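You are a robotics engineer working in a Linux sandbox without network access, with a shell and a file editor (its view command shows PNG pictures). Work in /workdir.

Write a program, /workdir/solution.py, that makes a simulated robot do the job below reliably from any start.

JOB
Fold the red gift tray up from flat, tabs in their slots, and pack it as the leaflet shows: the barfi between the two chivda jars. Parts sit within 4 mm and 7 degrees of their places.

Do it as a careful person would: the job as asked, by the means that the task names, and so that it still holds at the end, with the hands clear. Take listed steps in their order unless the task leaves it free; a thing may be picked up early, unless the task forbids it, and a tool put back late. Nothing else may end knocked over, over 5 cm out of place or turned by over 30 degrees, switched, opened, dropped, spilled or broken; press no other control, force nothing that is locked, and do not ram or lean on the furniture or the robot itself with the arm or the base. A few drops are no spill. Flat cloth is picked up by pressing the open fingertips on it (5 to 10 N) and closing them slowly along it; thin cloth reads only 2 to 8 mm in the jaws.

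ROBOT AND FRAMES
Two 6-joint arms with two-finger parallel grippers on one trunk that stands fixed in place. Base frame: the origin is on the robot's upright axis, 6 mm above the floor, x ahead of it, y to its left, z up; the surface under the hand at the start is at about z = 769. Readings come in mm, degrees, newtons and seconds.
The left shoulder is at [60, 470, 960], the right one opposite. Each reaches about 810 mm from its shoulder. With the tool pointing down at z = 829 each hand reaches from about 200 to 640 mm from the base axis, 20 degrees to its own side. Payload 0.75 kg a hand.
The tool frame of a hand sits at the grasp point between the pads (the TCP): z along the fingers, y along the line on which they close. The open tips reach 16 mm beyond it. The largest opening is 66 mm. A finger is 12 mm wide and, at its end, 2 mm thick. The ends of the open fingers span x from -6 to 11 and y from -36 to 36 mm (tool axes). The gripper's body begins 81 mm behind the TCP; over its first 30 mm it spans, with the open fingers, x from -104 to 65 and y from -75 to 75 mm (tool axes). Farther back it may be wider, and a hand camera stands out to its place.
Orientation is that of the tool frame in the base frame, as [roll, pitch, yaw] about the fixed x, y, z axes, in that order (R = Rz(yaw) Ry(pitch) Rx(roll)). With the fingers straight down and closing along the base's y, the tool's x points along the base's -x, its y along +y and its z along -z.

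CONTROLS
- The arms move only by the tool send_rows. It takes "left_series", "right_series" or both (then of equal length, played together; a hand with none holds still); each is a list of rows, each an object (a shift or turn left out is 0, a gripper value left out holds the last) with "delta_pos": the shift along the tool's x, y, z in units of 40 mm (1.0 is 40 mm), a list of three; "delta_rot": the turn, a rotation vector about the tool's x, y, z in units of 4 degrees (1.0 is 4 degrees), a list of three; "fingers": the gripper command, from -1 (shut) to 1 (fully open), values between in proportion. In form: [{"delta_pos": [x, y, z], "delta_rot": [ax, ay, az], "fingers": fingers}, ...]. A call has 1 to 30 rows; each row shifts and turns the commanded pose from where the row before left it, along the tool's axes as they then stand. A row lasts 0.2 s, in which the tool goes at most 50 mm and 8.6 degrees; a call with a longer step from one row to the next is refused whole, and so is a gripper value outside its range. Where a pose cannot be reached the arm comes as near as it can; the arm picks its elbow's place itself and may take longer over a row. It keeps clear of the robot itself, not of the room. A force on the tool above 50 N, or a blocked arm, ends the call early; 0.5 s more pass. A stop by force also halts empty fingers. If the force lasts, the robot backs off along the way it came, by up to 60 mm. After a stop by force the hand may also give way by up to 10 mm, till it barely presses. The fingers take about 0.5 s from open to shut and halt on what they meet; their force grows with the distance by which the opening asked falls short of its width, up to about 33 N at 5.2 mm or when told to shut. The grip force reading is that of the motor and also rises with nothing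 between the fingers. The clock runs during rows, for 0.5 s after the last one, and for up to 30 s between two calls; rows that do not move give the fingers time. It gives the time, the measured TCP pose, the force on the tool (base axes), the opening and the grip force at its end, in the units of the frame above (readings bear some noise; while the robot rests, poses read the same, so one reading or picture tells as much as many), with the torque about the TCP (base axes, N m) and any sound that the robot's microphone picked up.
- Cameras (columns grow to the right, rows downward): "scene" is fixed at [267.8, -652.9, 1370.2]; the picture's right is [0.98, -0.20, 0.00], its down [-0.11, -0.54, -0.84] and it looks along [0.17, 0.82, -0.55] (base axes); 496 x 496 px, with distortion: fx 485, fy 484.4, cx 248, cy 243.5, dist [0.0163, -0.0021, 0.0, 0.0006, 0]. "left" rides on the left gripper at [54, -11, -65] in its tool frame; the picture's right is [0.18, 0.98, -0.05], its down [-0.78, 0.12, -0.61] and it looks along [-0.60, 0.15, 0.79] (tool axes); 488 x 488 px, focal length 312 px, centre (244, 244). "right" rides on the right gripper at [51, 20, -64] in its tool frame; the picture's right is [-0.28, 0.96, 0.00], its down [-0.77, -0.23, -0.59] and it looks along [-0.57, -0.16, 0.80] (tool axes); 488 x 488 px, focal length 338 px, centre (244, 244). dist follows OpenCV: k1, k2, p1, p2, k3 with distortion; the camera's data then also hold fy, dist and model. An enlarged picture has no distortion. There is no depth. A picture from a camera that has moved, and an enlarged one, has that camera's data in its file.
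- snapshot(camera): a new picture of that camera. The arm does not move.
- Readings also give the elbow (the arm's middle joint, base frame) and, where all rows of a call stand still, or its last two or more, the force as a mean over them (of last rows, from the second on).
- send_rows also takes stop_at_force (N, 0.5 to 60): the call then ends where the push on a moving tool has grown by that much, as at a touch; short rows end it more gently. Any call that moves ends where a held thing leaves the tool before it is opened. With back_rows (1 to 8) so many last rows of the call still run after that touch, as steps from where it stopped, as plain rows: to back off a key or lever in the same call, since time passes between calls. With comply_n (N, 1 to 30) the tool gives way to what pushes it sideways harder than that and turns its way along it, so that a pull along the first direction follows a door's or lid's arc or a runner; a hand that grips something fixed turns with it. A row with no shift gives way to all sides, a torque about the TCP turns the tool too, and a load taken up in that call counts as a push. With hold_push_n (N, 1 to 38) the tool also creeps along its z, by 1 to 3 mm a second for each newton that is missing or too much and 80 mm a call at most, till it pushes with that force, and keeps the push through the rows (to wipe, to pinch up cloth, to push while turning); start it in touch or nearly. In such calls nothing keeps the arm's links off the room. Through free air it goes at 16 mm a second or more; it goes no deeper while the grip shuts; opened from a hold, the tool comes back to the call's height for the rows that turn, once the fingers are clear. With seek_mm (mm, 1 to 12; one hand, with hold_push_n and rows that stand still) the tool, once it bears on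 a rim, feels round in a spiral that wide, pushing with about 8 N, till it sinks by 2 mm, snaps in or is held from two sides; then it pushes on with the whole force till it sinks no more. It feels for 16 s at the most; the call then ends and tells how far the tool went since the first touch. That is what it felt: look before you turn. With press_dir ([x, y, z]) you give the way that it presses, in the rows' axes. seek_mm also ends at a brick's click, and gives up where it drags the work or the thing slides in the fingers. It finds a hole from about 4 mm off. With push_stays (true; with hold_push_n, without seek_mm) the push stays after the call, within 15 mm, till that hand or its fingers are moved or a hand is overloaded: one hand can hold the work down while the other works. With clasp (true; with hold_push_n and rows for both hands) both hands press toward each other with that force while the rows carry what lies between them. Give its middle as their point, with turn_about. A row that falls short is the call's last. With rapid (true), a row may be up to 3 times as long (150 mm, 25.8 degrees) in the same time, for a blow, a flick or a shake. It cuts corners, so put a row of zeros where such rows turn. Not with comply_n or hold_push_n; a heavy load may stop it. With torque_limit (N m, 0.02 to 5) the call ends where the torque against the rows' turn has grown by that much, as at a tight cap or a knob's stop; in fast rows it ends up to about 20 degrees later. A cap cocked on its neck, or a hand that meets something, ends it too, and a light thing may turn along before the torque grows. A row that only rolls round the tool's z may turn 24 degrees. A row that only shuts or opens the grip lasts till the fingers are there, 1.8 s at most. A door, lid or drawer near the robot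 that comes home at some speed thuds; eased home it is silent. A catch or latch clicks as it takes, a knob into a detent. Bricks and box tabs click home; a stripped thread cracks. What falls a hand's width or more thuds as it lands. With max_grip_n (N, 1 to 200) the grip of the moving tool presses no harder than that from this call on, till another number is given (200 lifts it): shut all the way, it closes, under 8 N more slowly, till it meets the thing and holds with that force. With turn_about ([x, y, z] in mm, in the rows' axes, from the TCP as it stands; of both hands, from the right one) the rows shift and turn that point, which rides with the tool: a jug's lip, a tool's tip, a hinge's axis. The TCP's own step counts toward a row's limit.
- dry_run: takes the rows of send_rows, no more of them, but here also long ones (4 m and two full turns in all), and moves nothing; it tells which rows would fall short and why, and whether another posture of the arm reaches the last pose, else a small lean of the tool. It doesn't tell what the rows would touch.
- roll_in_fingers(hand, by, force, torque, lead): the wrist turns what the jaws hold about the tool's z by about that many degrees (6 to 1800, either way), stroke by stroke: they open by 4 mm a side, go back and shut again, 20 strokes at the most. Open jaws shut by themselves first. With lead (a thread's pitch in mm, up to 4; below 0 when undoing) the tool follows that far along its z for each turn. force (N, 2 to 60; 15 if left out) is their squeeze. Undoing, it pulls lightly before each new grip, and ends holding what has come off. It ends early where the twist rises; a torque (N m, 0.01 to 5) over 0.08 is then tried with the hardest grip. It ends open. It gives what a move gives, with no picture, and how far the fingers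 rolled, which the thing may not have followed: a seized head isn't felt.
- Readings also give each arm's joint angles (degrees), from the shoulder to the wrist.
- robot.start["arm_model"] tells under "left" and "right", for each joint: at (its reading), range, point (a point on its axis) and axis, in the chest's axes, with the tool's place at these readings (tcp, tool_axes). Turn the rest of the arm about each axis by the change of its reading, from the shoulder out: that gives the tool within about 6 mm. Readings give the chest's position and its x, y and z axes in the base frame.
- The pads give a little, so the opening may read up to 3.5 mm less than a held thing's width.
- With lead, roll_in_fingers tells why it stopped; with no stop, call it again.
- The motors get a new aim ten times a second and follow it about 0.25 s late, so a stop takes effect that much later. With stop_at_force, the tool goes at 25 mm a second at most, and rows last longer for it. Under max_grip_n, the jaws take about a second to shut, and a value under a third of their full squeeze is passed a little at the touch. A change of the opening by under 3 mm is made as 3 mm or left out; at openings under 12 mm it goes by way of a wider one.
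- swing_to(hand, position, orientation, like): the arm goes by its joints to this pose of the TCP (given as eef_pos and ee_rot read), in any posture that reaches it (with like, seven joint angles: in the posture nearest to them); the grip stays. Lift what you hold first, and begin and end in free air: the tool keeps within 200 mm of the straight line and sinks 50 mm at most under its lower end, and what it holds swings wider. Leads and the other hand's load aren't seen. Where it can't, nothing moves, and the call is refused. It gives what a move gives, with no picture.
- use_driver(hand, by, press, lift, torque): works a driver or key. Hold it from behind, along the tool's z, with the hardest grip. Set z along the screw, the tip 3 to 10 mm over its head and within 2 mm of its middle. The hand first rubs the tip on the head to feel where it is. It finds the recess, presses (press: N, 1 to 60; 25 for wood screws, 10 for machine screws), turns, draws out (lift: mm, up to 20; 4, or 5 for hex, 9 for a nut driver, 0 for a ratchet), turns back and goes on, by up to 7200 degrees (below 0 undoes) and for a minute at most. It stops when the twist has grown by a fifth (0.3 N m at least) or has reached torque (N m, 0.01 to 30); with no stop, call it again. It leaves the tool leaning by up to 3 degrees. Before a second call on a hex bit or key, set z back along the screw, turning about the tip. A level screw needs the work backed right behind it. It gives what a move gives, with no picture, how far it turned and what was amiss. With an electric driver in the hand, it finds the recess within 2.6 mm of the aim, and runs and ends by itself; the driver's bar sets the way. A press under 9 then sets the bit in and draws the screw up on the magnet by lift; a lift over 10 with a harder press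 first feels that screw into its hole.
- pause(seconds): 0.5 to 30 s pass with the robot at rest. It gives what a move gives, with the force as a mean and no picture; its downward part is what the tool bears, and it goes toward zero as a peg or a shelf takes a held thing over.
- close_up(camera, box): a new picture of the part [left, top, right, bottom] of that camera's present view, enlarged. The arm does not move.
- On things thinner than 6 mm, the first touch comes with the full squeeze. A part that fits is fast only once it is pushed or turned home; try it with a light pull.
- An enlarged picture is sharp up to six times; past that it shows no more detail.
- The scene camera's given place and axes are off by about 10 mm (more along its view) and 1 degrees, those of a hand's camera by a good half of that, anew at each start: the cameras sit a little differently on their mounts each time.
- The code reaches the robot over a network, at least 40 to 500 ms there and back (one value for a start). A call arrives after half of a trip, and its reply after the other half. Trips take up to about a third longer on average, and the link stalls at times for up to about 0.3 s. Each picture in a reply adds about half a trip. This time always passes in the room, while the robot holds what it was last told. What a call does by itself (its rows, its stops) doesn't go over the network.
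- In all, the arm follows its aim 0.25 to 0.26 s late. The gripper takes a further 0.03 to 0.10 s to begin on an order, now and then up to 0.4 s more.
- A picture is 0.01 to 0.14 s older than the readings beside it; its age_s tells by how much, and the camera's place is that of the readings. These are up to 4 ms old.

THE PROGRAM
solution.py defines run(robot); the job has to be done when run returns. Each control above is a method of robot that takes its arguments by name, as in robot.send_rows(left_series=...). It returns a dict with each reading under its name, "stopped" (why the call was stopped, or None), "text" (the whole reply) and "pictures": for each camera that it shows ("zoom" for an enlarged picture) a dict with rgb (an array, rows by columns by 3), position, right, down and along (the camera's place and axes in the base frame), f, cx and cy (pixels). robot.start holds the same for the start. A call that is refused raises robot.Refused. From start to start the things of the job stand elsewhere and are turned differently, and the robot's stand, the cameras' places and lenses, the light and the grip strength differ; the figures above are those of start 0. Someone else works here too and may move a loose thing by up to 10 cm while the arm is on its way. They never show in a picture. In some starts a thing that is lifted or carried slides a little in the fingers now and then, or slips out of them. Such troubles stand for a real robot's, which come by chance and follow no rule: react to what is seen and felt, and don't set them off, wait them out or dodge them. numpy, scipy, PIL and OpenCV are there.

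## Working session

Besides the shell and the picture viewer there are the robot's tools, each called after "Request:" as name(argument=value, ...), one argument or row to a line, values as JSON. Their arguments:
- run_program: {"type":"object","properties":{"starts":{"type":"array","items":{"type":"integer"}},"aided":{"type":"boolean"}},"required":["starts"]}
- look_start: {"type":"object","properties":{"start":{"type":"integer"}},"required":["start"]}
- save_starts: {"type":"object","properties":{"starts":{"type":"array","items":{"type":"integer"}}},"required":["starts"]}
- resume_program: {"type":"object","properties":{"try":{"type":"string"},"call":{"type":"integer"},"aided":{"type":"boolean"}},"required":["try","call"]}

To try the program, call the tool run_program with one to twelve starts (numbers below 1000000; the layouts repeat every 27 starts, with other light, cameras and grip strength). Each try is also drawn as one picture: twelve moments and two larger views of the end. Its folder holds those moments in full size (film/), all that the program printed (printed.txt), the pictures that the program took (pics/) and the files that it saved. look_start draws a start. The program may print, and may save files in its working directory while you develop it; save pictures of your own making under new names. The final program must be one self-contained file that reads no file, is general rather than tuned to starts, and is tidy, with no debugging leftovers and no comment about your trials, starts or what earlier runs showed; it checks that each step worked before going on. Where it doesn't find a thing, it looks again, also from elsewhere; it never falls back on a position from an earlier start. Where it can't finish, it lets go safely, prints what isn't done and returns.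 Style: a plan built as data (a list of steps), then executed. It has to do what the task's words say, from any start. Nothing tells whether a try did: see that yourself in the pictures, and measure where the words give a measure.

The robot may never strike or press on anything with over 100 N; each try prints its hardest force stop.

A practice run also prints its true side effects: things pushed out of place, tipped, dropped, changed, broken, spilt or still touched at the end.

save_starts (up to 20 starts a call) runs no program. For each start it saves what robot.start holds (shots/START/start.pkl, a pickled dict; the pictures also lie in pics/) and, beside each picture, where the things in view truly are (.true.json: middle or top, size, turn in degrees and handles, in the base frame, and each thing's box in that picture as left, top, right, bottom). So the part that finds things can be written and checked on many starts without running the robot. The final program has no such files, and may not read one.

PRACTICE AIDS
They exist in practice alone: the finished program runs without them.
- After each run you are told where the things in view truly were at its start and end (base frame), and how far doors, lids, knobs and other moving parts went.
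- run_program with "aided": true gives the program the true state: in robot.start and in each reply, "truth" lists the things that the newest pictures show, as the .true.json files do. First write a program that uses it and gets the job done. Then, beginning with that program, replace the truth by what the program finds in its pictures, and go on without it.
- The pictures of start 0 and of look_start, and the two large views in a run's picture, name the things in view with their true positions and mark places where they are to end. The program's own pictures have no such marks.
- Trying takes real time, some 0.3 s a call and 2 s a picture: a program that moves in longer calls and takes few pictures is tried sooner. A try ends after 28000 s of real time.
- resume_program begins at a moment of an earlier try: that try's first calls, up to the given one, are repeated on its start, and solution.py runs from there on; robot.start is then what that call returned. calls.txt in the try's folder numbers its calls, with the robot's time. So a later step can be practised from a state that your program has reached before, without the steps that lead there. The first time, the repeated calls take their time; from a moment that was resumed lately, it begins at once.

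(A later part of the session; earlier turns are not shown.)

View /workdir/pics/m1.png

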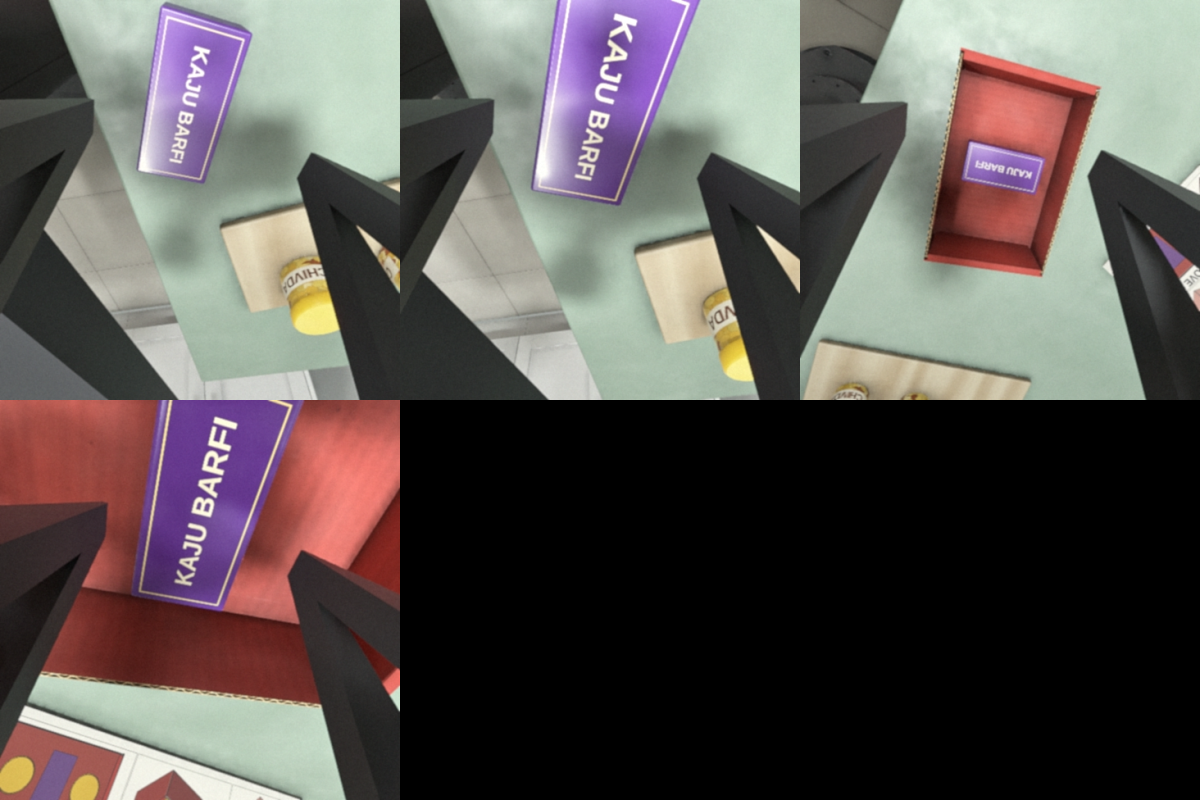

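```bash
cd /workdir && ls && wc -l src/*.py && cat mk.sh p.sh res.py ed.py v3.py && cat src/a_geom.py src/b_arm.py
```

```text
ed.py
exp
last.sh
lib.py
mk.sh
mont.py
old
p.sh
pics
res.py
runs
shots
solution.py
src
start0
summ.py
t1.py
t10.py
t11.py
t12.py
t13.py
t14.py
t2.py
t3.py
t4.py
t5.py
t6.py
t7.py
t8.py
t9.py
v1.py
v2.py
v3.py
v4.py
  154 src/a_geom.py
  206 src/b_arm.py
  141 src/c_see.py
  190 src/d_tray.py
   96 src/dev.py
  170 src/e_cell.py
  122 src/f_fold.py
  144 src/g_end.py
  103 src/h_move.py
  143 src/i_item.py
  188 src/j_pack.py
    1 src/model.py
 1658 total
cd /workdir; cat src/[a-z]_*.py src/dev.py exp/$1.py > solution.py
# p.sh RUN START [grep-v pattern]
sed 's/  */ /g' /workdir/runs/$(printf %03d $1)_start$2/printed.txt | grep -v "${3:-zzzz}" | grep -v '^ *$' | cut -c1-175
"""res.py RUN START N EXP : build solution.py that resumes at picture call N"""
from lib import *
import base64,zlib,json
run,st,n=map(int,sys.argv[1:4]); l=entry(run,st,n); d=glob.glob(f'runs/{run:03d}_start{st}')[0]
sp=pickle.load(open(d+'/scene.pkl','rb')) if os.path.exists(d+'/scene.pkl') else pickle.load(open(f'shots/{st}/start.pkl','rb'))['pictures']['scene']
sp=dict(sp,rgb=sp['rgb']*0); m=pickle.load(open(d+'/map.pkl','rb'))
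blob=base64.b85encode(zlib.compress(pickle.dumps((l['state'],l['last'],l['truth'],n,sp,{k:m[k] for k in('edges','looks','blank')})))).decode()
os.system('sh mk.sh '+sys.argv[4]); open('solution.py','a').write('\nRESUME=%r\n'%blob); print(d.split('/')[-1],n,len(blob))
def sub(f,a,b):
    f='/workdir/src/'+f+'.py'; s=open(f).read(); assert s.count(a)==1,(f,s.count(a),a); open(f,'w').write(s.replace(a,b))
def between(f,a,b,new):
    """replace from a up to (not including) b; b=None: to the end"""
    f='/workdir/src/'+f+'.py'; s=open(f).read(); i=s.index(a); j=s.index(b,i+1) if b else len(s); open(f,'w').write(s[:i]+new+s[j:])
"""v3.py run start n n ... : raw pictures (fK = film frame K)"""
from lib import *
r,s=map(int,sys.argv[1:3]); L={l['n']:l for l in load(r,s)}; F=sorted(glob.glob(f'runs/{r:03d}_start{s}/film/*'))
ns=sys.argv[3:] or [str(n) for n in L]
ims=[cv2.resize(cv2.imread(F[int(n[1:])] if n[0]=='f' else L[int(n)]['file']),(488,488)) for n in ns]
sheet(ims,min(len(ims),3 if len(ims)<7 else 4 if len(ims)<13 else 5),400 if len(ims)<7 else 320 if len(ims)<13 else 270); print(ns)
for n in ns:
    if n[0]!='f' and 'gift tray' in L[int(n)]['truth']: l=L[int(n)]; t=true_tray(l['truth'],cell_of(l).tray); print(n,I(t.angles),t.place[:3,3])
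import contextlib
import math

import cv2
import numpy as np
from scipy.ndimage import grey_erosion, map_coordinates
from scipy.optimize import least_squares
from scipy.spatial.transform import Rotation

X, Y, Z = np.eye(3)
SIDE = {"left": 1.0, "right": -1.0}


def unit(v):
    v = np.asarray(v, float)
    return v / np.linalg.norm(v)


def rotvec(v):
    return cv2.Rodrigues(np.asarray(v, float))[0]


def turn(axis, degrees):
    return rotvec(unit(axis) * math.radians(degrees))


def log_rot(R):
    return Rotation.from_matrix(R).as_rotvec()


def pose(R=None, p=(0, 0, 0)):
    T = np.eye(4)
    if R is not None:
        T[:3, :3] = R
    T[:3, 3] = p
    return T


def inv(T):
    return pose(T[:3, :3].T, -T[:3, :3].T @ T[:3, 3])


def apply(T, points):
    return np.asarray(points, float) @ T[:3, :3].T + T[:3, 3]


def about(point, axis, degrees):
    R = turn(axis, degrees)
    return pose(R, np.asarray(point, float) - R @ point)


def facing(z, y):
    """Tool axes with the fingers along z, closing as nearly as can be along y."""
    z = unit(z)
    x = unit(np.cross(y, z))
    return np.column_stack([x, np.cross(z, x), z])


def gap(A, B):
    """Distance and angle between two poses."""
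    return np.linalg.norm(A[:3, 3] - B[:3, 3]), math.degrees(np.linalg.norm(log_rot(A[:3, :3].T @ B[:3, :3])))


def blend(A, B, t):
    return pose(A[:3, :3] @ rotvec(t * log_rot(A[:3, :3].T @ B[:3, :3])), A[:3, 3] + t * (B[:3, 3] - A[:3, 3]))


def small(x):
    """The pose made of a shift in mm and a rotation vector in degrees."""
    return pose(rotvec(np.radians(x[3:6])), x[:3])


def level(x, y, z, yaw):
    return pose(turn(Z, yaw), (x, y, z))


def heading(v):
    return math.degrees(math.atan2(v[1], v[0]))


def ray(degrees):
    return np.array([math.cos(math.radians(degrees)), math.sin(math.radians(degrees))])


def span(start, end, step):
    """Even steps from start to end, without the start."""
    return np.linspace(start, end, int(abs(end - start) / step) + 2)[1:]


def raised(T, by):
    return pose(None, by * Z) @ T


def at_tip(R, point, finger=0, width=0.0):
    """The tool pose that puts the tip of one finger (-1 or 1; 0 is midway) at a point."""
    return pose(R, np.asarray(point, float) - R @ (3, finger * width / 2, 16))


class Chain:
    """Kinematics of one arm, from the model that the robot gives."""

    def __init__(self, start, hand):
        m = start["arm_model"][hand]
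        used = [i for i, a in enumerate(m["axis"]) if np.any(a)]
        chest = np.array(start["chest position"])
        self.used = used
        self.at = np.array(m["at"])[used]
        self.range = np.array(m["range"])[used]
        self.points = np.array(m["point"])[used] + chest
        self.axes = np.array(m["axis"])[used]
        self.home = pose(Rotation.from_matrix(np.array(m["tool_axes"]).T).as_matrix(), m["tcp"] + chest)
        self.shoulder = self.points[1]
        self.sign = np.sign(self.axes[0][2])
        upper = self.points[2] - self.shoulder
        self.upper = np.linalg.norm(upper)
        self.crook = math.acos(upper[2] / self.upper) * np.sign(np.cross(Z, upper) @ self.axes[1]) - math.radians(self.at[1])
        self.fore = np.linalg.norm(self.points[4] - self.points[2])
        self.hand = np.linalg.norm(self.home[:3, 3] - self.points[4])

    def forward(self, q):
        """The tool's pose, and the joints' points and axes, at the joint angles q."""
        T, points, axes = np.eye(4), [], []
        for p, a, d in zip(self.points, self.axes, np.asarray(q) - self.at):
            points.append(apply(T, p))
            axes.append(T[:3, :3] @ a)
            T = T @ about(p, a, d)
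        return T @ self.home, np.array(points), np.array(axes)

    def stretch(self, T):
        return np.linalg.norm(T[:3, 3] - self.hand * T[:3, 2] - self.shoulder) / (self.upper + self.fore)

    def solve(self, T, near=None):
        """Joint angles for a pose, elbow up, with the wrist flipped as near as can be to other angles; None if it is too far."""
        w = T[:3, 3] - self.hand * T[:3, 2] - self.shoulder
        d = np.linalg.norm(w)
        if not 120 < d < self.upper + self.fore - 1:
            return None
        waist = math.atan2(w[1], w[0])
        line = math.acos(w[2] / d)
        upper = line - math.acos((self.upper ** 2 + d * d - self.fore ** 2) / (2 * self.upper * d))
        fore = line + math.acos((self.fore ** 2 + d * d - self.upper ** 2) / (2 * self.fore * d))
        R = (rotvec(Z * waist) @ rotvec(Y * fore)).T @ T[:3, :3]
        s = self.sign
        flip = 1.0 if R[:2, 2] @ ray(0 if near is None else s * near[3]) > 0 or (near is None and R[2, 2] < 0.85) else -1.0
        return np.degrees([s * waist, upper - self.crook, fore - upper + self.crook, s * math.atan2(flip * R[1, 2], flip * R[0, 2]),
                           flip * math.acos(np.clip(R[2, 2], -1, 1)), s * math.atan2(flip * R[2, 1], -flip * R[2, 0])])

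    def loads(self, q):
        """The torques of the arm's own weight on its joints, and those of one newton at the tool."""
        T, points, axes = self.forward(q)
        weight = np.zeros(6)
        for p, kg, n in ((points[1:3].mean(0), 0.8, 2), (points[[2, 4]].mean(0), 0.95, 3), (apply(T, [-15, 0, -120]), 0.85, 6)):
            weight[:n] += kg * 9.81e-3 * (np.cross(p - points, -Z) * axes).sum(1)[:n]
        return weight, np.cross(axes, T[:3, 3] - points) / 1000


# ---------------------------------------------------------------- the arms

OPEN = 66.0
PLATE_EDGE, PLATE_TOP = 205.0, 835.0  # bounds of the plate on which the arms stand
# Balls that cover a gripper's body, in the tool's axes.
HAND = np.array([(0, -52, -100, 30), (0, 0, -100, 30), (0, 52, -100, 30), (0, 0, -135, 42), (0, 0, -175, 42), (0, 0, -215, 42),
                 (-78, 0, -105, 35), (-45, 0, -130, 25)], float)
GIVE = np.array([0.7, 0.18, 0.2, 2.0, 0.8, 5.0])  # degrees that each joint yields to one N m
# A joint rests off its command by: its load, a constant, its friction, and friction that grows with the load.
LAG = np.array([[0, 0, 0.3, 0], [0.14, 0, 0.25, 0.065], [0.15, 0, 0.55, 0], [1.3, 0, 0.25, 0], [0, 0, 0.3, 0], [5, 0, 0.45, 0]])
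LAG_DOUBT = np.array([[0.01, 0.1, 0.3, 0.01], [0.1, 0.1, 0.2, 0.04], [0.1, 0.1, 0.3, 0.04], [0.6, 0.1, 0.3, 0.2], [0.5, 0.1, 0.3, 0.2], [2, 0.1, 0.4, 0.5]])


class Trouble(Exception):
    """A step did not go as it should."""


class Link:
    """Calls the robot, and keeps its newest readings and the count of clicks heard."""

    def __init__(self, robot):
        self.robot, self.last, self.clicks = robot, robot.start, 0

    def call(self, control, **arguments):
        try:
            reply = getattr(self.robot, control)(**arguments)
        except self.robot.Refused as why:
            raise Trouble(f"{control} was refused: {why}") from None
        if "left_eef_pos" in reply:
            self.last = reply
        self.clicks += str(reply.get("heard")).count("click")
        return reply


class Arm:
    """Moves a hand through true poses: it makes up for the joints' offsets, sag and friction.

    A waypoint is a pose, or a tuple of pose, opening and, if wanted, the force to press with."""

    def __init__(self, link, hand):
        self.link, self.hand, self.chain = link, hand, Chain(link.last, hand)
        self.given_mount = inv(self.read()) @ camera_pose(link.last["pictures"][hand])
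        self.errors = np.zeros(15)  # of the six joints, the camera's place and turn, and the place of the arm's foot
        self.lag, self.rests = LAG.copy(), []
        self.sent = self.aim = self.read()
        self.way, self.push, self.bias = np.zeros(6), np.zeros(3), np.zeros(3)
        self.width, self.parked = self.opening(), None

    def reading(self, name):
        return self.link.last[f"{self.hand}_{name}"]

    def read(self):
        return pose(Rotation.from_euler("xyz", self.reading("ee_rot"), degrees=True).as_matrix(), self.reading("eef_pos"))

    def joints(self):
        return np.array(self.reading("joint angles"))[self.chain.used]

    def opening(self):
        return self.reading("grip_width")

    def true(self, read, q, errors):
        return pose(None, errors[12:15]) @ self.chain.forward(q + errors[:6])[0] @ inv(self.chain.forward(q)[0]) @ read

    def now(self):
        return self.true(self.read(), self.joints(), self.errors)

    def mount(self):
        return self.given_mount @ small(self.errors[6:12])

    def tip(self, finger=0):
        return apply(self.now(), (3, finger * self.opening() / 2, 16))

    def solve(self, T, near=None):
        """The true joint angles for a true pose, or None."""
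        q = self.chain.solve(pose(None, -self.errors[12:]) @ T, near)
        return q if q is not None and np.all(q > self.chain.range[:, 0]) and np.all(q < self.chain.range[:, 1]) else None

    def stretch(self, T):
        return self.chain.stretch(pose(None, -self.errors[12:]) @ T)

    def reaches(self, *path, stretch=0.98):
        """Whether the arm can go through these poses with room in every joint, and without its wrist coming straight."""
        room, last = 6 + (0.98 - stretch) * 100, None
        for T in path:
            hand = np.vstack([apply(T, HAND[:, :3]) - HAND[:, 3:], apply(T, [(0, 0, -10), (25, 0, -60)]) - 45])[:, ::2]
            free = np.all(np.any(hand > (PLATE_EDGE + 3 * room - 18, PLATE_TOP + 10), axis=1))
            q = self.solve(T, last) if free and 1.2 - stretch < self.stretch(T) < stretch else None
            if q is None or np.any(q < self.chain.range[:, 0] + room) or np.any(q > self.chain.range[:, 1] - room):
                return False
            if last is not None:
                bends = np.linalg.norm(np.linspace(last[4] * ray(last[3]), q[4] * ray(q[3]), 6), axis=1)
                if bends.min() < room + 3 or abs(q[5] - last[5]) > 150 or q[4] * last[4] < 0:
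                    return False
            last = q
        return True

    def swing_to_first(self, poses):
        """Swing to the first of these poses to which there is a way, and tell whether there was one."""
        for T in poses:
            if self.reaches(T, stretch=0.96):
                with contextlib.suppress(Trouble):
                    self.swing(T)
                    return True
        return False

    def balls(self, T, width):
        """Centres and radii of balls that cover the hand and the arm with the tool at T."""
        fingers = [(1, s * (width / 2 + 0.22 * d), 16 - d, 7 + 0.2 * d) for s in (-1, 1) for d in (4, 12, 21, 31, 43, 57, 73)]
        hand = np.vstack([fingers, HAND, (*self.mount()[:3, 3], 15)])
        centres, radii, q = apply(T, hand[:, :3]), hand[:, 3], self.solve(T)
        if q is None:
            return centres, radii
        p = self.chain.forward(q)[1] + self.errors[12:]
        return np.vstack([centres, np.linspace(p[1], p[2], 7), np.linspace(p[2], p[4], 7)]), np.r_[radii, np.full(14, 50)]

    def lowest(self, T):
        centres, radii = self.balls(T, OPEN)
        return (centres[:, 2] - radii)[centres[:, 0] > PLATE_EDGE].min(initial=T[2, 3])

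    def leaning(self, point, lean, roll=0.0, aside=0.0):
        """Tool axes with the fingers down, tipped away from the shoulder by lean and to its left by aside."""
        return turn(Z, heading(point - self.chain.shoulder)) @ turn(X, aside) @ turn(Y, -lean) @ facing(-Z, Y) @ turn(Z, roll)

    def _terms(self, weight):
        return np.column_stack([weight, np.ones(6), -self.way, -self.way * np.abs(weight)])

    def _command(self, q, push):
        weight, lever = self.chain.loads(q)
        return q - self.errors[:6] - (self.lag * self._terms(weight)).sum(1) + GIVE * (lever @ push)

    def _solve(self, T, near=None):
        q = self.solve(pose(None, self.bias) @ T, near)
        if q is None:
            raise Trouble(f"the {self.hand} hand does not reach there")
        return q

    def _learn(self, command, moved):
        """Refit the lag of the joints with where they have now come to rest in free air."""
        self.rests.append((self._terms(self.chain.loads(command)[0]) * moved[:, None], self.joints() - command))
        for j in range(6):
            A, b = np.array([r[0][j] for r in self.rests]), np.array([r[1][j] for r in self.rests])
            self.lag[j] = LAG[j] + np.linalg.solve(A.T @ A + np.diag((0.1 / LAG_DOUBT[j]) ** 2), A.T @ np.clip(b - A @ LAG[j], -2, 2))

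    def swing(self, T):
        """Go to a pose by the joints, through free air."""
        self.bias, self.push = np.zeros(3), np.zeros(3)
        q = self._solve(T)
        change = q - self.joints() - self.errors[:6]
        self.way = np.sign(change)
        command = self._command(q, self.push)
        S = self.chain.forward(command)[0]
        reply = self.link.call("swing_to", hand=self.hand, position=S[:3, 3].tolist(), like=np.insert(command, 2, 0).tolist(),
                               orientation=Rotation.from_matrix(S[:3, :3]).as_euler("xyz", degrees=True).tolist())
        self.sent, self.aim = S, T
        self._check(reply)
        self._learn(command, np.abs(change) > 2)

    def go(self, *path, step=20.0, swivel=6.0, wait=0, grip=None):
        """Go straight through waypoints, by at most step mm and swivel degrees a row; grip limits the squeeze."""
        rows, sent, aim, width, push = [], self.sent, self.aim, self.width, self.push
        last = self.solve(pose(None, self.bias) @ aim, self.joints())
        for point in path:
            T, w, F = (*point, np.zeros(3))[:3] if isinstance(point, tuple) else (point, width, np.zeros(3))
            shares = span(0, 1, 1 / max(1e-3, *np.divide(gap(aim, T), (step, swivel))))
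            harder = (F - push) * shares[0] * (np.linalg.norm(F) > np.linalg.norm(push) + 5)
            for t in shares:
                q = self._solve(blend(aim, T, t), self.joints() if last is None else last)
                if last is not None:
                    self.way = np.clip(self.way + (q - last + GIVE * (self.chain.loads(q)[1] @ harder)) / 0.15, -1, 1)
                last, first, S = q, sent, self.chain.forward(self._command(q, push + t * (F - push)))[0]
                for part in span(0, 1, 1 / max(1e-3, *np.divide(gap(first, S), (48, 8.3)))):
                    D = inv(sent) @ blend(first, S, part)
                    sent = blend(first, S, part)
                    rows.append({"delta_pos": (D[:3, 3] / 40).tolist(), "delta_rot": (np.degrees(log_rot(D[:3, :3])) / 4).tolist(),
                                 "fingers": float(np.clip(2 * (width + t * (w - width)) / OPEN - 1, -1, 1))})
                sent = S
            aim, width, push = T, w, np.asarray(F, float)
        self.sent, self.aim, self.width, self.push = sent, aim, width, push
        rows += [{}] * wait
        for i in range(0, len(rows), 30):
            self._check(self.link.call("send_rows", **{self.hand + "_series": rows[i:i + 30]}, **({"max_grip_n": grip} if grip else {})))

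    def _check(self, reply):
        """After a stop or a shortfall the robot holds the pose that it has got to."""
        why = reply.get("stopped") or next((key for key in reply if "out of reach" in key), None)
        if why:
            self.sent, self.aim, self.width = self.read(), self.now(), self.opening()
            self.bias, self.push = np.zeros(3), np.zeros(3)
            raise Trouble(f"the {self.hand} hand was stopped: {why}")

    def trim(self):
        """Allow from here on for the error that the hand now has, in free air."""
        self.bias = self.bias + np.clip(self.aim[:3, 3] - self.now()[:3, 3], -6, 6) * (0.8, 0.8, 0.4)

    def grip(self, width, force=None, wait=2):
        self.go((self.aim, width, self.push), wait=wait, grip=force)

    def drawn_in(self, T):
        """The pose T, or the nearest one toward the shoulder if it is too far."""
        inward = unit((self.chain.shoulder - T[:3, 3]) * (1, 1, 0))
        return next((S for d in range(0, 300, 5) for S in [pose(None, d * inward) @ T] if self.stretch(S) < 0.98), T)

    def rise(self, by):
        self.go(*[self.drawn_in(raised(self.aim, part * by)) for part in (0.3, 0.6, 1)])
```

```bash
cd /workdir && cat src/c_see.py src/d_tray.py
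```

```text
# ---------------------------------------------------------------- pictures

def camera_pose(picture):
    axes = np.column_stack([picture["right"], picture["down"], picture["along"]])
    return pose(Rotation.from_matrix(axes).as_matrix(), picture["position"])


def tint(rgb, colour):
    """How strongly each pixel has this colour, and which pixels have it."""
    r, g, b = cv2.split(cv2.GaussianBlur(rgb.astype(np.float32), (0, 0), 0.8))
    if colour == "red":
        strength = (r - g) / (r + g + 20)
        return strength, (strength > 0.2) & (b < 0.8 * r) & (g - b < 0.6 * (r - g))
    if colour == "purple":
        strength = (b - g) / (b + g + 20)
        return strength, (strength > 0.16) & (b > r) & (r > 0.9 * g)
    strength = (np.minimum(r, g) - b) / (g + b + 20)
    return strength, (strength > 0.2) & (r > 0.95 * g) & (g > 0.62 * r)


class View:
    """A picture without distortion, its camera's true pose, and the pixels that the robot may hide."""

    def __init__(self, picture, camera, balls):
        self.rgb, self.camera = picture["rgb"], camera
        self.f, self.centre = picture["f"], np.array([picture["cx"], picture["cy"]], float)
        self.free = np.ones(self.rgb.shape[:2], np.uint8)
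        if picture.get("dist") is not None:
            K = np.array([[self.f, 0, self.centre[0]], [0, picture["fy"], self.centre[1]], [0, 0, 1]])
            square = np.array([K[0], [0, self.f, self.centre[1]], K[2]])
            self.rgb, self.free = (cv2.undistort(a, K, np.array(picture["dist"], float), None, square) for a in (self.rgb, self.free))
        self.free &= (self.on_plane(np.indices(self.free.shape).reshape(2, -1).T[:, ::-1], PLATE_TOP)[:, 0] > PLATE_EDGE).reshape(self.free.shape)
        rim = np.array([ray(a) for a in range(0, 360, 30)])
        for c, r in zip(apply(inv(camera), balls[0]), balls[1] + 5):
            if c[2] > r:
                disc = c + r * rim @ facing(c, Y)[:, :2].T
                cv2.fillConvexPoly(self.free, np.int32(np.clip(disc[:, :2] / disc[:, 2:] * self.f + self.centre, -5000, 5000)), 0)

    def project(self, points):
        c = apply(inv(self.camera), points)
        return c[..., :2] / np.maximum(c[..., 2:], 20) * self.f + self.centre

    def scale(self, point):
        """Pixels to a millimetre at a point."""
        return self.f / np.linalg.norm(point - self.camera[:3, 3])

    def on_plane(self, pixels, z):
        d = np.column_stack([(pixels - self.centre) / self.f, np.ones(len(pixels))]) @ self.camera[:3, :3].T
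        return self.camera[:3, 3] + d * ((z - self.camera[2, 3]) / np.minimum(d[:, 2:], -0.05))

    def patches(self, colour):
        """The patches of one colour, holes filled, the largest first."""
        self.strength, mask = tint(self.rgb, colour)
        mask = cv2.morphologyEx(np.uint8(mask), cv2.MORPH_OPEN, np.ones((2, 2)))
        mask = cv2.morphologyEx(mask, cv2.MORPH_CLOSE, np.ones((7, 7)))
        outlines = sorted(cv2.findContours(mask, cv2.RETR_EXTERNAL, cv2.CHAIN_APPROX_NONE)[0], key=cv2.contourArea, reverse=True)
        return [cv2.drawContours(np.zeros_like(mask), [c], 0, 1, -1) for c in outlines[:12] if cv2.contourArea(c) > 40]

    def take(self, mask):
        """Take this mask as the thing to be fitted, and find its border to a part of a pixel."""
        self.coarse = cv2.resize(mask * 255, None, fx=0.5, fy=0.5, interpolation=cv2.INTER_AREA) > 127
        self.counts = self.free[::2, ::2][:self.coarse.shape[0], :self.coarse.shape[1]] > 0
        usable = cv2.erode(self.free, np.ones((9, 9)), borderValue=0)
        p = np.vstack([np.zeros((0, 2), int)] + [c[::3, 0] for c in cv2.findContours(mask, cv2.RETR_EXTERNAL, cv2.CHAIN_APPROX_NONE)[0]])
        p = p[usable[p[:, 1], p[:, 0]] > 0]
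        inward = np.dstack(np.gradient(cv2.GaussianBlur(np.float32(mask), (0, 0), 2))[::-1])[p[:, 1], p[:, 0]]
        inward /= np.linalg.norm(inward, axis=1, keepdims=True) + 1e-9
        s = np.arange(-3.5, 3.1, 0.5)
        line = p[:, None] + s[:, None] * inward[:, None]
        rise = np.maximum(np.diff(map_coordinates(self.strength, [line[..., 1], line[..., 0]], order=1), axis=1), 0) ** 2 + 1e-12
        self.border = p + inward * (rise @ (s[1:] - 0.25) / rise.sum(1))[:, None]

    def outlines(self, solids):
        corners = np.split(self.project(np.vstack(solids)), np.cumsum([len(s) for s in solids])[:-1])
        return [c[cv2.convexHull(np.float32(c), returnPoints=False)[:, 0]] for c in corners]

    def drawn(self, solids):
        mask = np.zeros(self.coarse.shape, np.uint8)
        for outline in self.outlines(solids):
            cv2.fillConvexPoly(mask, np.int32(outline * 8 - 4), 1, shift=4)
        return mask > 0

    def mismatch(self, solids):
        """The area in which these convex solids and the mask differ, as a share of the mask."""
        return np.count_nonzero((self.drawn(solids) != self.coarse) & self.counts) / (np.count_nonzero(self.coarse & self.counts) + 10)

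    def misses(self, solids):
        """By how many pixels each point of the border lies outside these convex solids."""
        result = np.full(len(self.border), 1e3)
        for corners in self.outlines(solids):
            normals = (np.roll(corners, -1, 0) - corners)[:, ::-1] * (1, -1)
            normals /= np.linalg.norm(normals, axis=1, keepdims=True) + 1e-12
            result = np.minimum(result, (normals @ self.border.T - (corners * normals).sum(1)[:, None]).max(0))
        return result


def descend(cost, x, steps, rounds=4):
    """Lower a cost one number at a time, in ever smaller steps."""
    x, best = np.array(x, float), cost(x)
    for scale in 0.5 ** np.arange(rounds):
        for _ in range(12):
            before = best
            for i in np.nonzero(steps)[0]:
                for sign in (1, -1):
                    trial = x.copy()
                    trial[i] += sign * scale * steps[i]
                    value = cost(trial)
                    if value < best:
                        x, best = trial, value
                        break
            if best == before:
                break
    return x, best


def fit(views, shape, doubt, starts=None):
    """The numbers x for which the solids shape(x) match the views, each expected within its doubt of 0.

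    Also gives the share of the border that is explained, and the fit's Jacobian."""
    doubt = np.asarray(doubt, float)
    loose = doubt > 0

    def rough(x):
        solids = shape(x)
        return np.mean([v.mismatch(solids) for v in views]) + 0.001 * np.sum(np.log1p((x[loose] / doubt[loose]) ** 2))

    def misses(y):
        x[loose] = y
        solids = shape(x)
        return np.concatenate([v.misses(solids) for v in views])

    def residuals(y, scale):
        e = misses(y) / scale
        return np.r_[e / np.sqrt(1 + e * e / 4), 3 * y / doubt[loose]]

    x = min((descend(rough, s, doubt) for s in starts or [np.zeros(len(doubt))]), key=lambda found: found[1])[0]
    for scale in (2.5, 0.7):
        result = least_squares(residuals, x[loose], args=(scale,), x_scale=doubt[loose], max_nfev=25, ftol=1e-4)
    return x, np.mean(np.r_[np.abs(misses(result.x)) < 2, np.zeros(3)]), result.jac


# ---------------------------------------------------------------- the tray

# In the tray's own axes x runs along it, toward the end that is being folded, and z is 0 on the table.
CARD = 3.0
HALF_WIDTH, WALL, HEIGHT = 69.0, 63.0, 66.0
EAR_CREASE = 104.9
END_CREASES = (108.3, 171.3, 178.2)
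FLAP_END = 239.1


def plate(half):
    """The corners of both faces of a piece of card."""
    return np.array([[(x, y, z) for x, y in half] for z in (0, CARD)], float)


def mirrored(half):
    return plate(half + [(x, -y) for x, y in half])


FLOOR = mirrored([(-108.3, 69), (108.3, 69)])
LONG_WALL = plate([(-104.9, 69), (104.9, 69), (104.9, 131.9), (-104.9, 131.9)])
EAR = plate([(104.9, 129.9), (144.9, 127.2), (169.7, 113.9), (169.7, 76.2), (165.7, 72.2), (104.9, 72.2)])
END = [mirrored([(108.3, 68.7), (113, 70.4), (171.8, 70.4)]), mirrored([(171.3, 66.5), (178.2, 66.3)]),
       mirrored([(178.2, 66.3), (FLAP_END, 63.4)])]
# Places in Tray.angles, by side (the sign of y) and end (the sign of x).
WALLS = {1: 0, -1: 1}
EARS = {(1, 1): 2, (1, -1): 3, (-1, 1): 4, (-1, -1): 5}
ENDS = {1: [6, 7, 8], -1: [9, 10, 11]}


class Tray:
    """Where the tray lies, and how far each of its creases is folded."""

    def __init__(self, place, angles=None):
        self.place, self.angles = place, np.zeros(12) if angles is None else np.array(angles, float)

    def at(self, x, y, z=0.0):
        return apply(self.place, (x, y, z))

    def bent(self, changes):
        return Tray(self.place, [changes.get(i, angle) for i, angle in enumerate(self.angles)])

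    def closed(self, end):
        return bool(np.all(self.angles[ENDS[end]] == 90))

    def play(self):
        """How freely each crease may have moved: a closed end holds its ears, and nearly holds the long walls."""
        play = np.array([1] * 6 + [0.6, 0.15, 0.6] * 2)
        for end in filter(self.closed, ENDS):
            play[ENDS[end] + [EARS[end, 1], EARS[end, -1]]] = 0
            play[list(WALLS.values())] = 0.15
        return play

    def reversed(self):
        """The same tray, with its axes turned toward the other end."""
        return Tray(self.place @ level(0, 0, 0, 180), self.angles[[1, 0, 5, 4, 3, 2, 9, 10, 11, 6, 7, 8]])

    def parts(self):
        """Each piece of card, with the pose that takes it from the flat blank to where it is."""
        yield self.place, FLOOR
        for side, i in WALLS.items():
            wall = about((0, HALF_WIDTH, CARD / 2), X, self.angles[i])
            yield self.place @ np.diag([1, side, 1, 1]) @ wall, LONG_WALL
            for end in ENDS:
                yield self.place @ np.diag([end, side, 1, 1]) @ wall @ about((EAR_CREASE, 0, CARD / 2), -Y, self.angles[EARS[end, side]]), EAR
        for end, creases in ENDS.items():
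            T = self.place @ np.diag([end, 1, 1, 1])
            for x, i, faces in zip(END_CREASES, creases, END):
                T = T @ about((x, 0, CARD / 2), -Y, self.angles[i])
                yield T, faces

    def solids(self, eye):
        """What looks red from the eye: the near face of each piece, and of the outer end walls their edges too."""
        return [apply(T, np.vstack(faces) if faces is END[0] else faces[int((eye - T[:3, 3]) @ T[:3, 2] > 0)]) for T, faces in self.parts()]

    def holds(self, points):
        return np.all(np.abs(apply(inv(self.place), points)[..., :2]) < (100, HALF_WIDTH), axis=-1)

    def distance(self, points):
        """How far points are from the walls of the finished tray."""
        p = apply(inv(self.place), points)
        return np.max([(np.abs(p[..., :2]) - (110, 72)).max(-1), ((99.8, 67.5) - np.abs(p[..., :2])).min(-1), p[..., 2] - HEIGHT], axis=0)

    def corners(self):
        return np.vstack([apply(T, np.vstack(faces)) for T, faces in self.parts()])


def take_red(view, tray):
    """Take the red patches of a view that can belong to the tray, and not the leaflet's drawings."""
    patches = view.patches("red")
    if not patches:
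        raise Trouble("the tray is not in view")
    expected = np.zeros_like(patches[0])
    for outline in view.outlines(tray.solids(view.camera[:3, 3])):
        cv2.fillConvexPoly(expected, np.int32(outline), 1)
    view.take(sum(p for p in patches if p.sum() > 0.4 * patches[0].sum() or (p & expected).sum() > 0.8 * p.sum()))


def sight_blank(view, place, shift, tilt):
    """The flat blank's pose as this view has it, in all six numbers, and the weights of their errors."""
    take_red(view, Tray(place))
    middle = view.on_plane(2 * np.argwhere(view.coarse).mean(0)[None, ::-1], place[2, 3])[0]
    pivot = inv(place) @ pose(place[:3, :3], middle)

    def moved(x):
        return place @ pivot @ small(x) @ inv(pivot)

    x, explained, jacobian = fit([view], lambda x: Tray(moved(x)).solids(view.camera[:3, 3]), [shift] * 3 + [tilt] * 3)
    spread = 4 * np.linalg.inv(jacobian.T @ jacobian) + np.diag([0.3, 0.3, 0.4, 0.08, 0.08, 0.08]) ** 2
    return moved(x), pivot, np.linalg.cholesky(np.linalg.inv(spread)).T, explained


def sight_tray(view, guess, shift=8.0, bend=12.0):
    """The tray as this view has it, found from a guess; the share of its border that is explained; and of its area that is not."""
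    take_red(view, guess)

    def moved(x):
        return Tray(guess.place @ small(x), guess.angles + x[6:])

    def shape(x):
        return moved(x).solids(view.camera[:3, 3])

    x, explained, _ = fit([view], shape, np.r_[shift, shift, 1, 0.3, 0.3, shift / 2, bend * guess.play()])
    seen = moved(x)
    return Tray(level(*seen.place[:2, 3], guess.place[2, 3], heading(seen.place[:3, 0])), seen.angles), explained, view.mismatch(shape(x))


def guess_blank(view):
    """A first pose of the blank, from the size and the long axis of the largest red patch."""
    patches = view.patches("red")
    if not patches:
        raise Trouble("no red tray is in view")
    pixels = cv2.findContours(patches[0], cv2.RETR_EXTERNAL, cv2.CHAIN_APPROX_NONE)[0][0][:, 0]
    eye, z = view.camera[2, 3], view.camera[2, 3] - 700
    area = sum(cv2.contourArea(cv2.convexHull(np.float32(s[:, :2]))) for s in Tray(np.eye(4)).solids(Z))
    z = eye - (eye - z) * math.sqrt(area / cv2.contourArea(np.float32(view.on_plane(pixels, z)[:, :2])))
    m = cv2.moments(np.float32(view.on_plane(pixels, z)[:, :2]))
    return level(m["m10"] / m["m00"], m["m01"] / m["m00"], z, heading((m["mu20"] - m["mu02"], 2 * m["mu11"])) / 2 % 180)


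class TableMap:
    """The bare table round the blank: as far out from it as the views agree on no edge."""

    CELL = 2.0
    HALF = np.array([680.0, 440.0])

    def __init__(self):
        x, y = np.meshgrid(*(np.arange(-h, h, self.CELL) for h in self.HALF))
        self.grid = np.dstack([x, y, 0 * x])
        self.edges, self.looks = np.zeros(x.shape, np.uint8), np.zeros(x.shape, np.uint8)

    def add(self, view, blank):
        """Count the edges in a view in which the flat blank has this pose."""
        points = apply(blank, self.grid)
        pixels = np.float32(view.project(points))
        flat = np.log(cv2.remap(cv2.GaussianBlur(np.float32(view.rgb), (0, 0), 0.7), pixels, None, cv2.INTER_LINEAR) + 20)
        step = np.hypot(*np.gradient(cv2.GaussianBlur(flat, (0, 0), 0.8), axis=(0, 1))).max(2)
        steep = np.linalg.norm(points - view.camera[:3, 3], axis=2) < 2.4 * (view.camera[2, 3] - blank[2, 3])
        known = cv2.erode(cv2.remap(view.free, pixels, None, cv2.INTER_NEAREST), np.ones((11, 11))) & steep
        self.edges += cv2.dilate(np.uint8(step > 0.03), np.ones((3, 3))) & known
        self.looks += known

    def finish(self, blank):
        self.blank = blank
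        covered = np.zeros(self.looks.shape, np.uint8)
        for solid in Tray(np.eye(4)).solids(Z):
            cv2.fillConvexPoly(covered, cv2.convexHull(np.int32((solid[:, :2] + self.HALF) / self.CELL)), 1)
        bare = np.uint8(self.edges < 0.45 * self.looks) | cv2.dilate(covered, np.ones((15, 15)))
        middle, flags = tuple(self.HALF / self.CELL), cv2.INTER_NEAREST | cv2.WARP_FILL_OUTLIERS
        rays = np.minimum.accumulate(cv2.warpPolar(bare, (700, 1440), middle, 350, flags), axis=1)
        rays = cv2.morphologyEx(rays, cv2.MORPH_OPEN, np.ones((25, 1)))
        bare = cv2.warpPolar(rays, bare.shape[::-1], middle, 350, flags | cv2.WARP_INVERSE_MAP)
        self.bare = self._distances(bare)
        # Card may also pass over the table's front edge, as far as the robot's own plate.
        toward_robot = -blank[0, :2] * 90 / self.CELL
        beyond = cv2.warpAffine(bare, np.column_stack([np.eye(2), toward_robot]), bare.shape[::-1], flags=cv2.INTER_NEAREST)
        ahead = np.all(apply(blank, self.grid)[..., :2] > (PLATE_EDGE, Tray(blank).corners()[:, 1].min()), axis=2)
        self.airy = self._distances(bare | beyond & ahead)
        self.grid = None

    def _distances(self, mask):
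        return np.float16(self.CELL * (cv2.distanceTransform(mask, cv2.DIST_L2, 5) - cv2.distanceTransform(1 - mask, cv2.DIST_L2, 5)))

    def room(self, points, overhang=False):
        """How far each of these points is from the end of the bare table."""
        p = (apply(inv(self.blank), points)[..., :2] + self.HALF) / self.CELL
        p = np.int32(np.clip(p, 0, np.array(self.bare.shape[::-1]) - 1))
        return np.float32((self.airy if overhang else self.bare)[p[..., 1], p[..., 0]])
```

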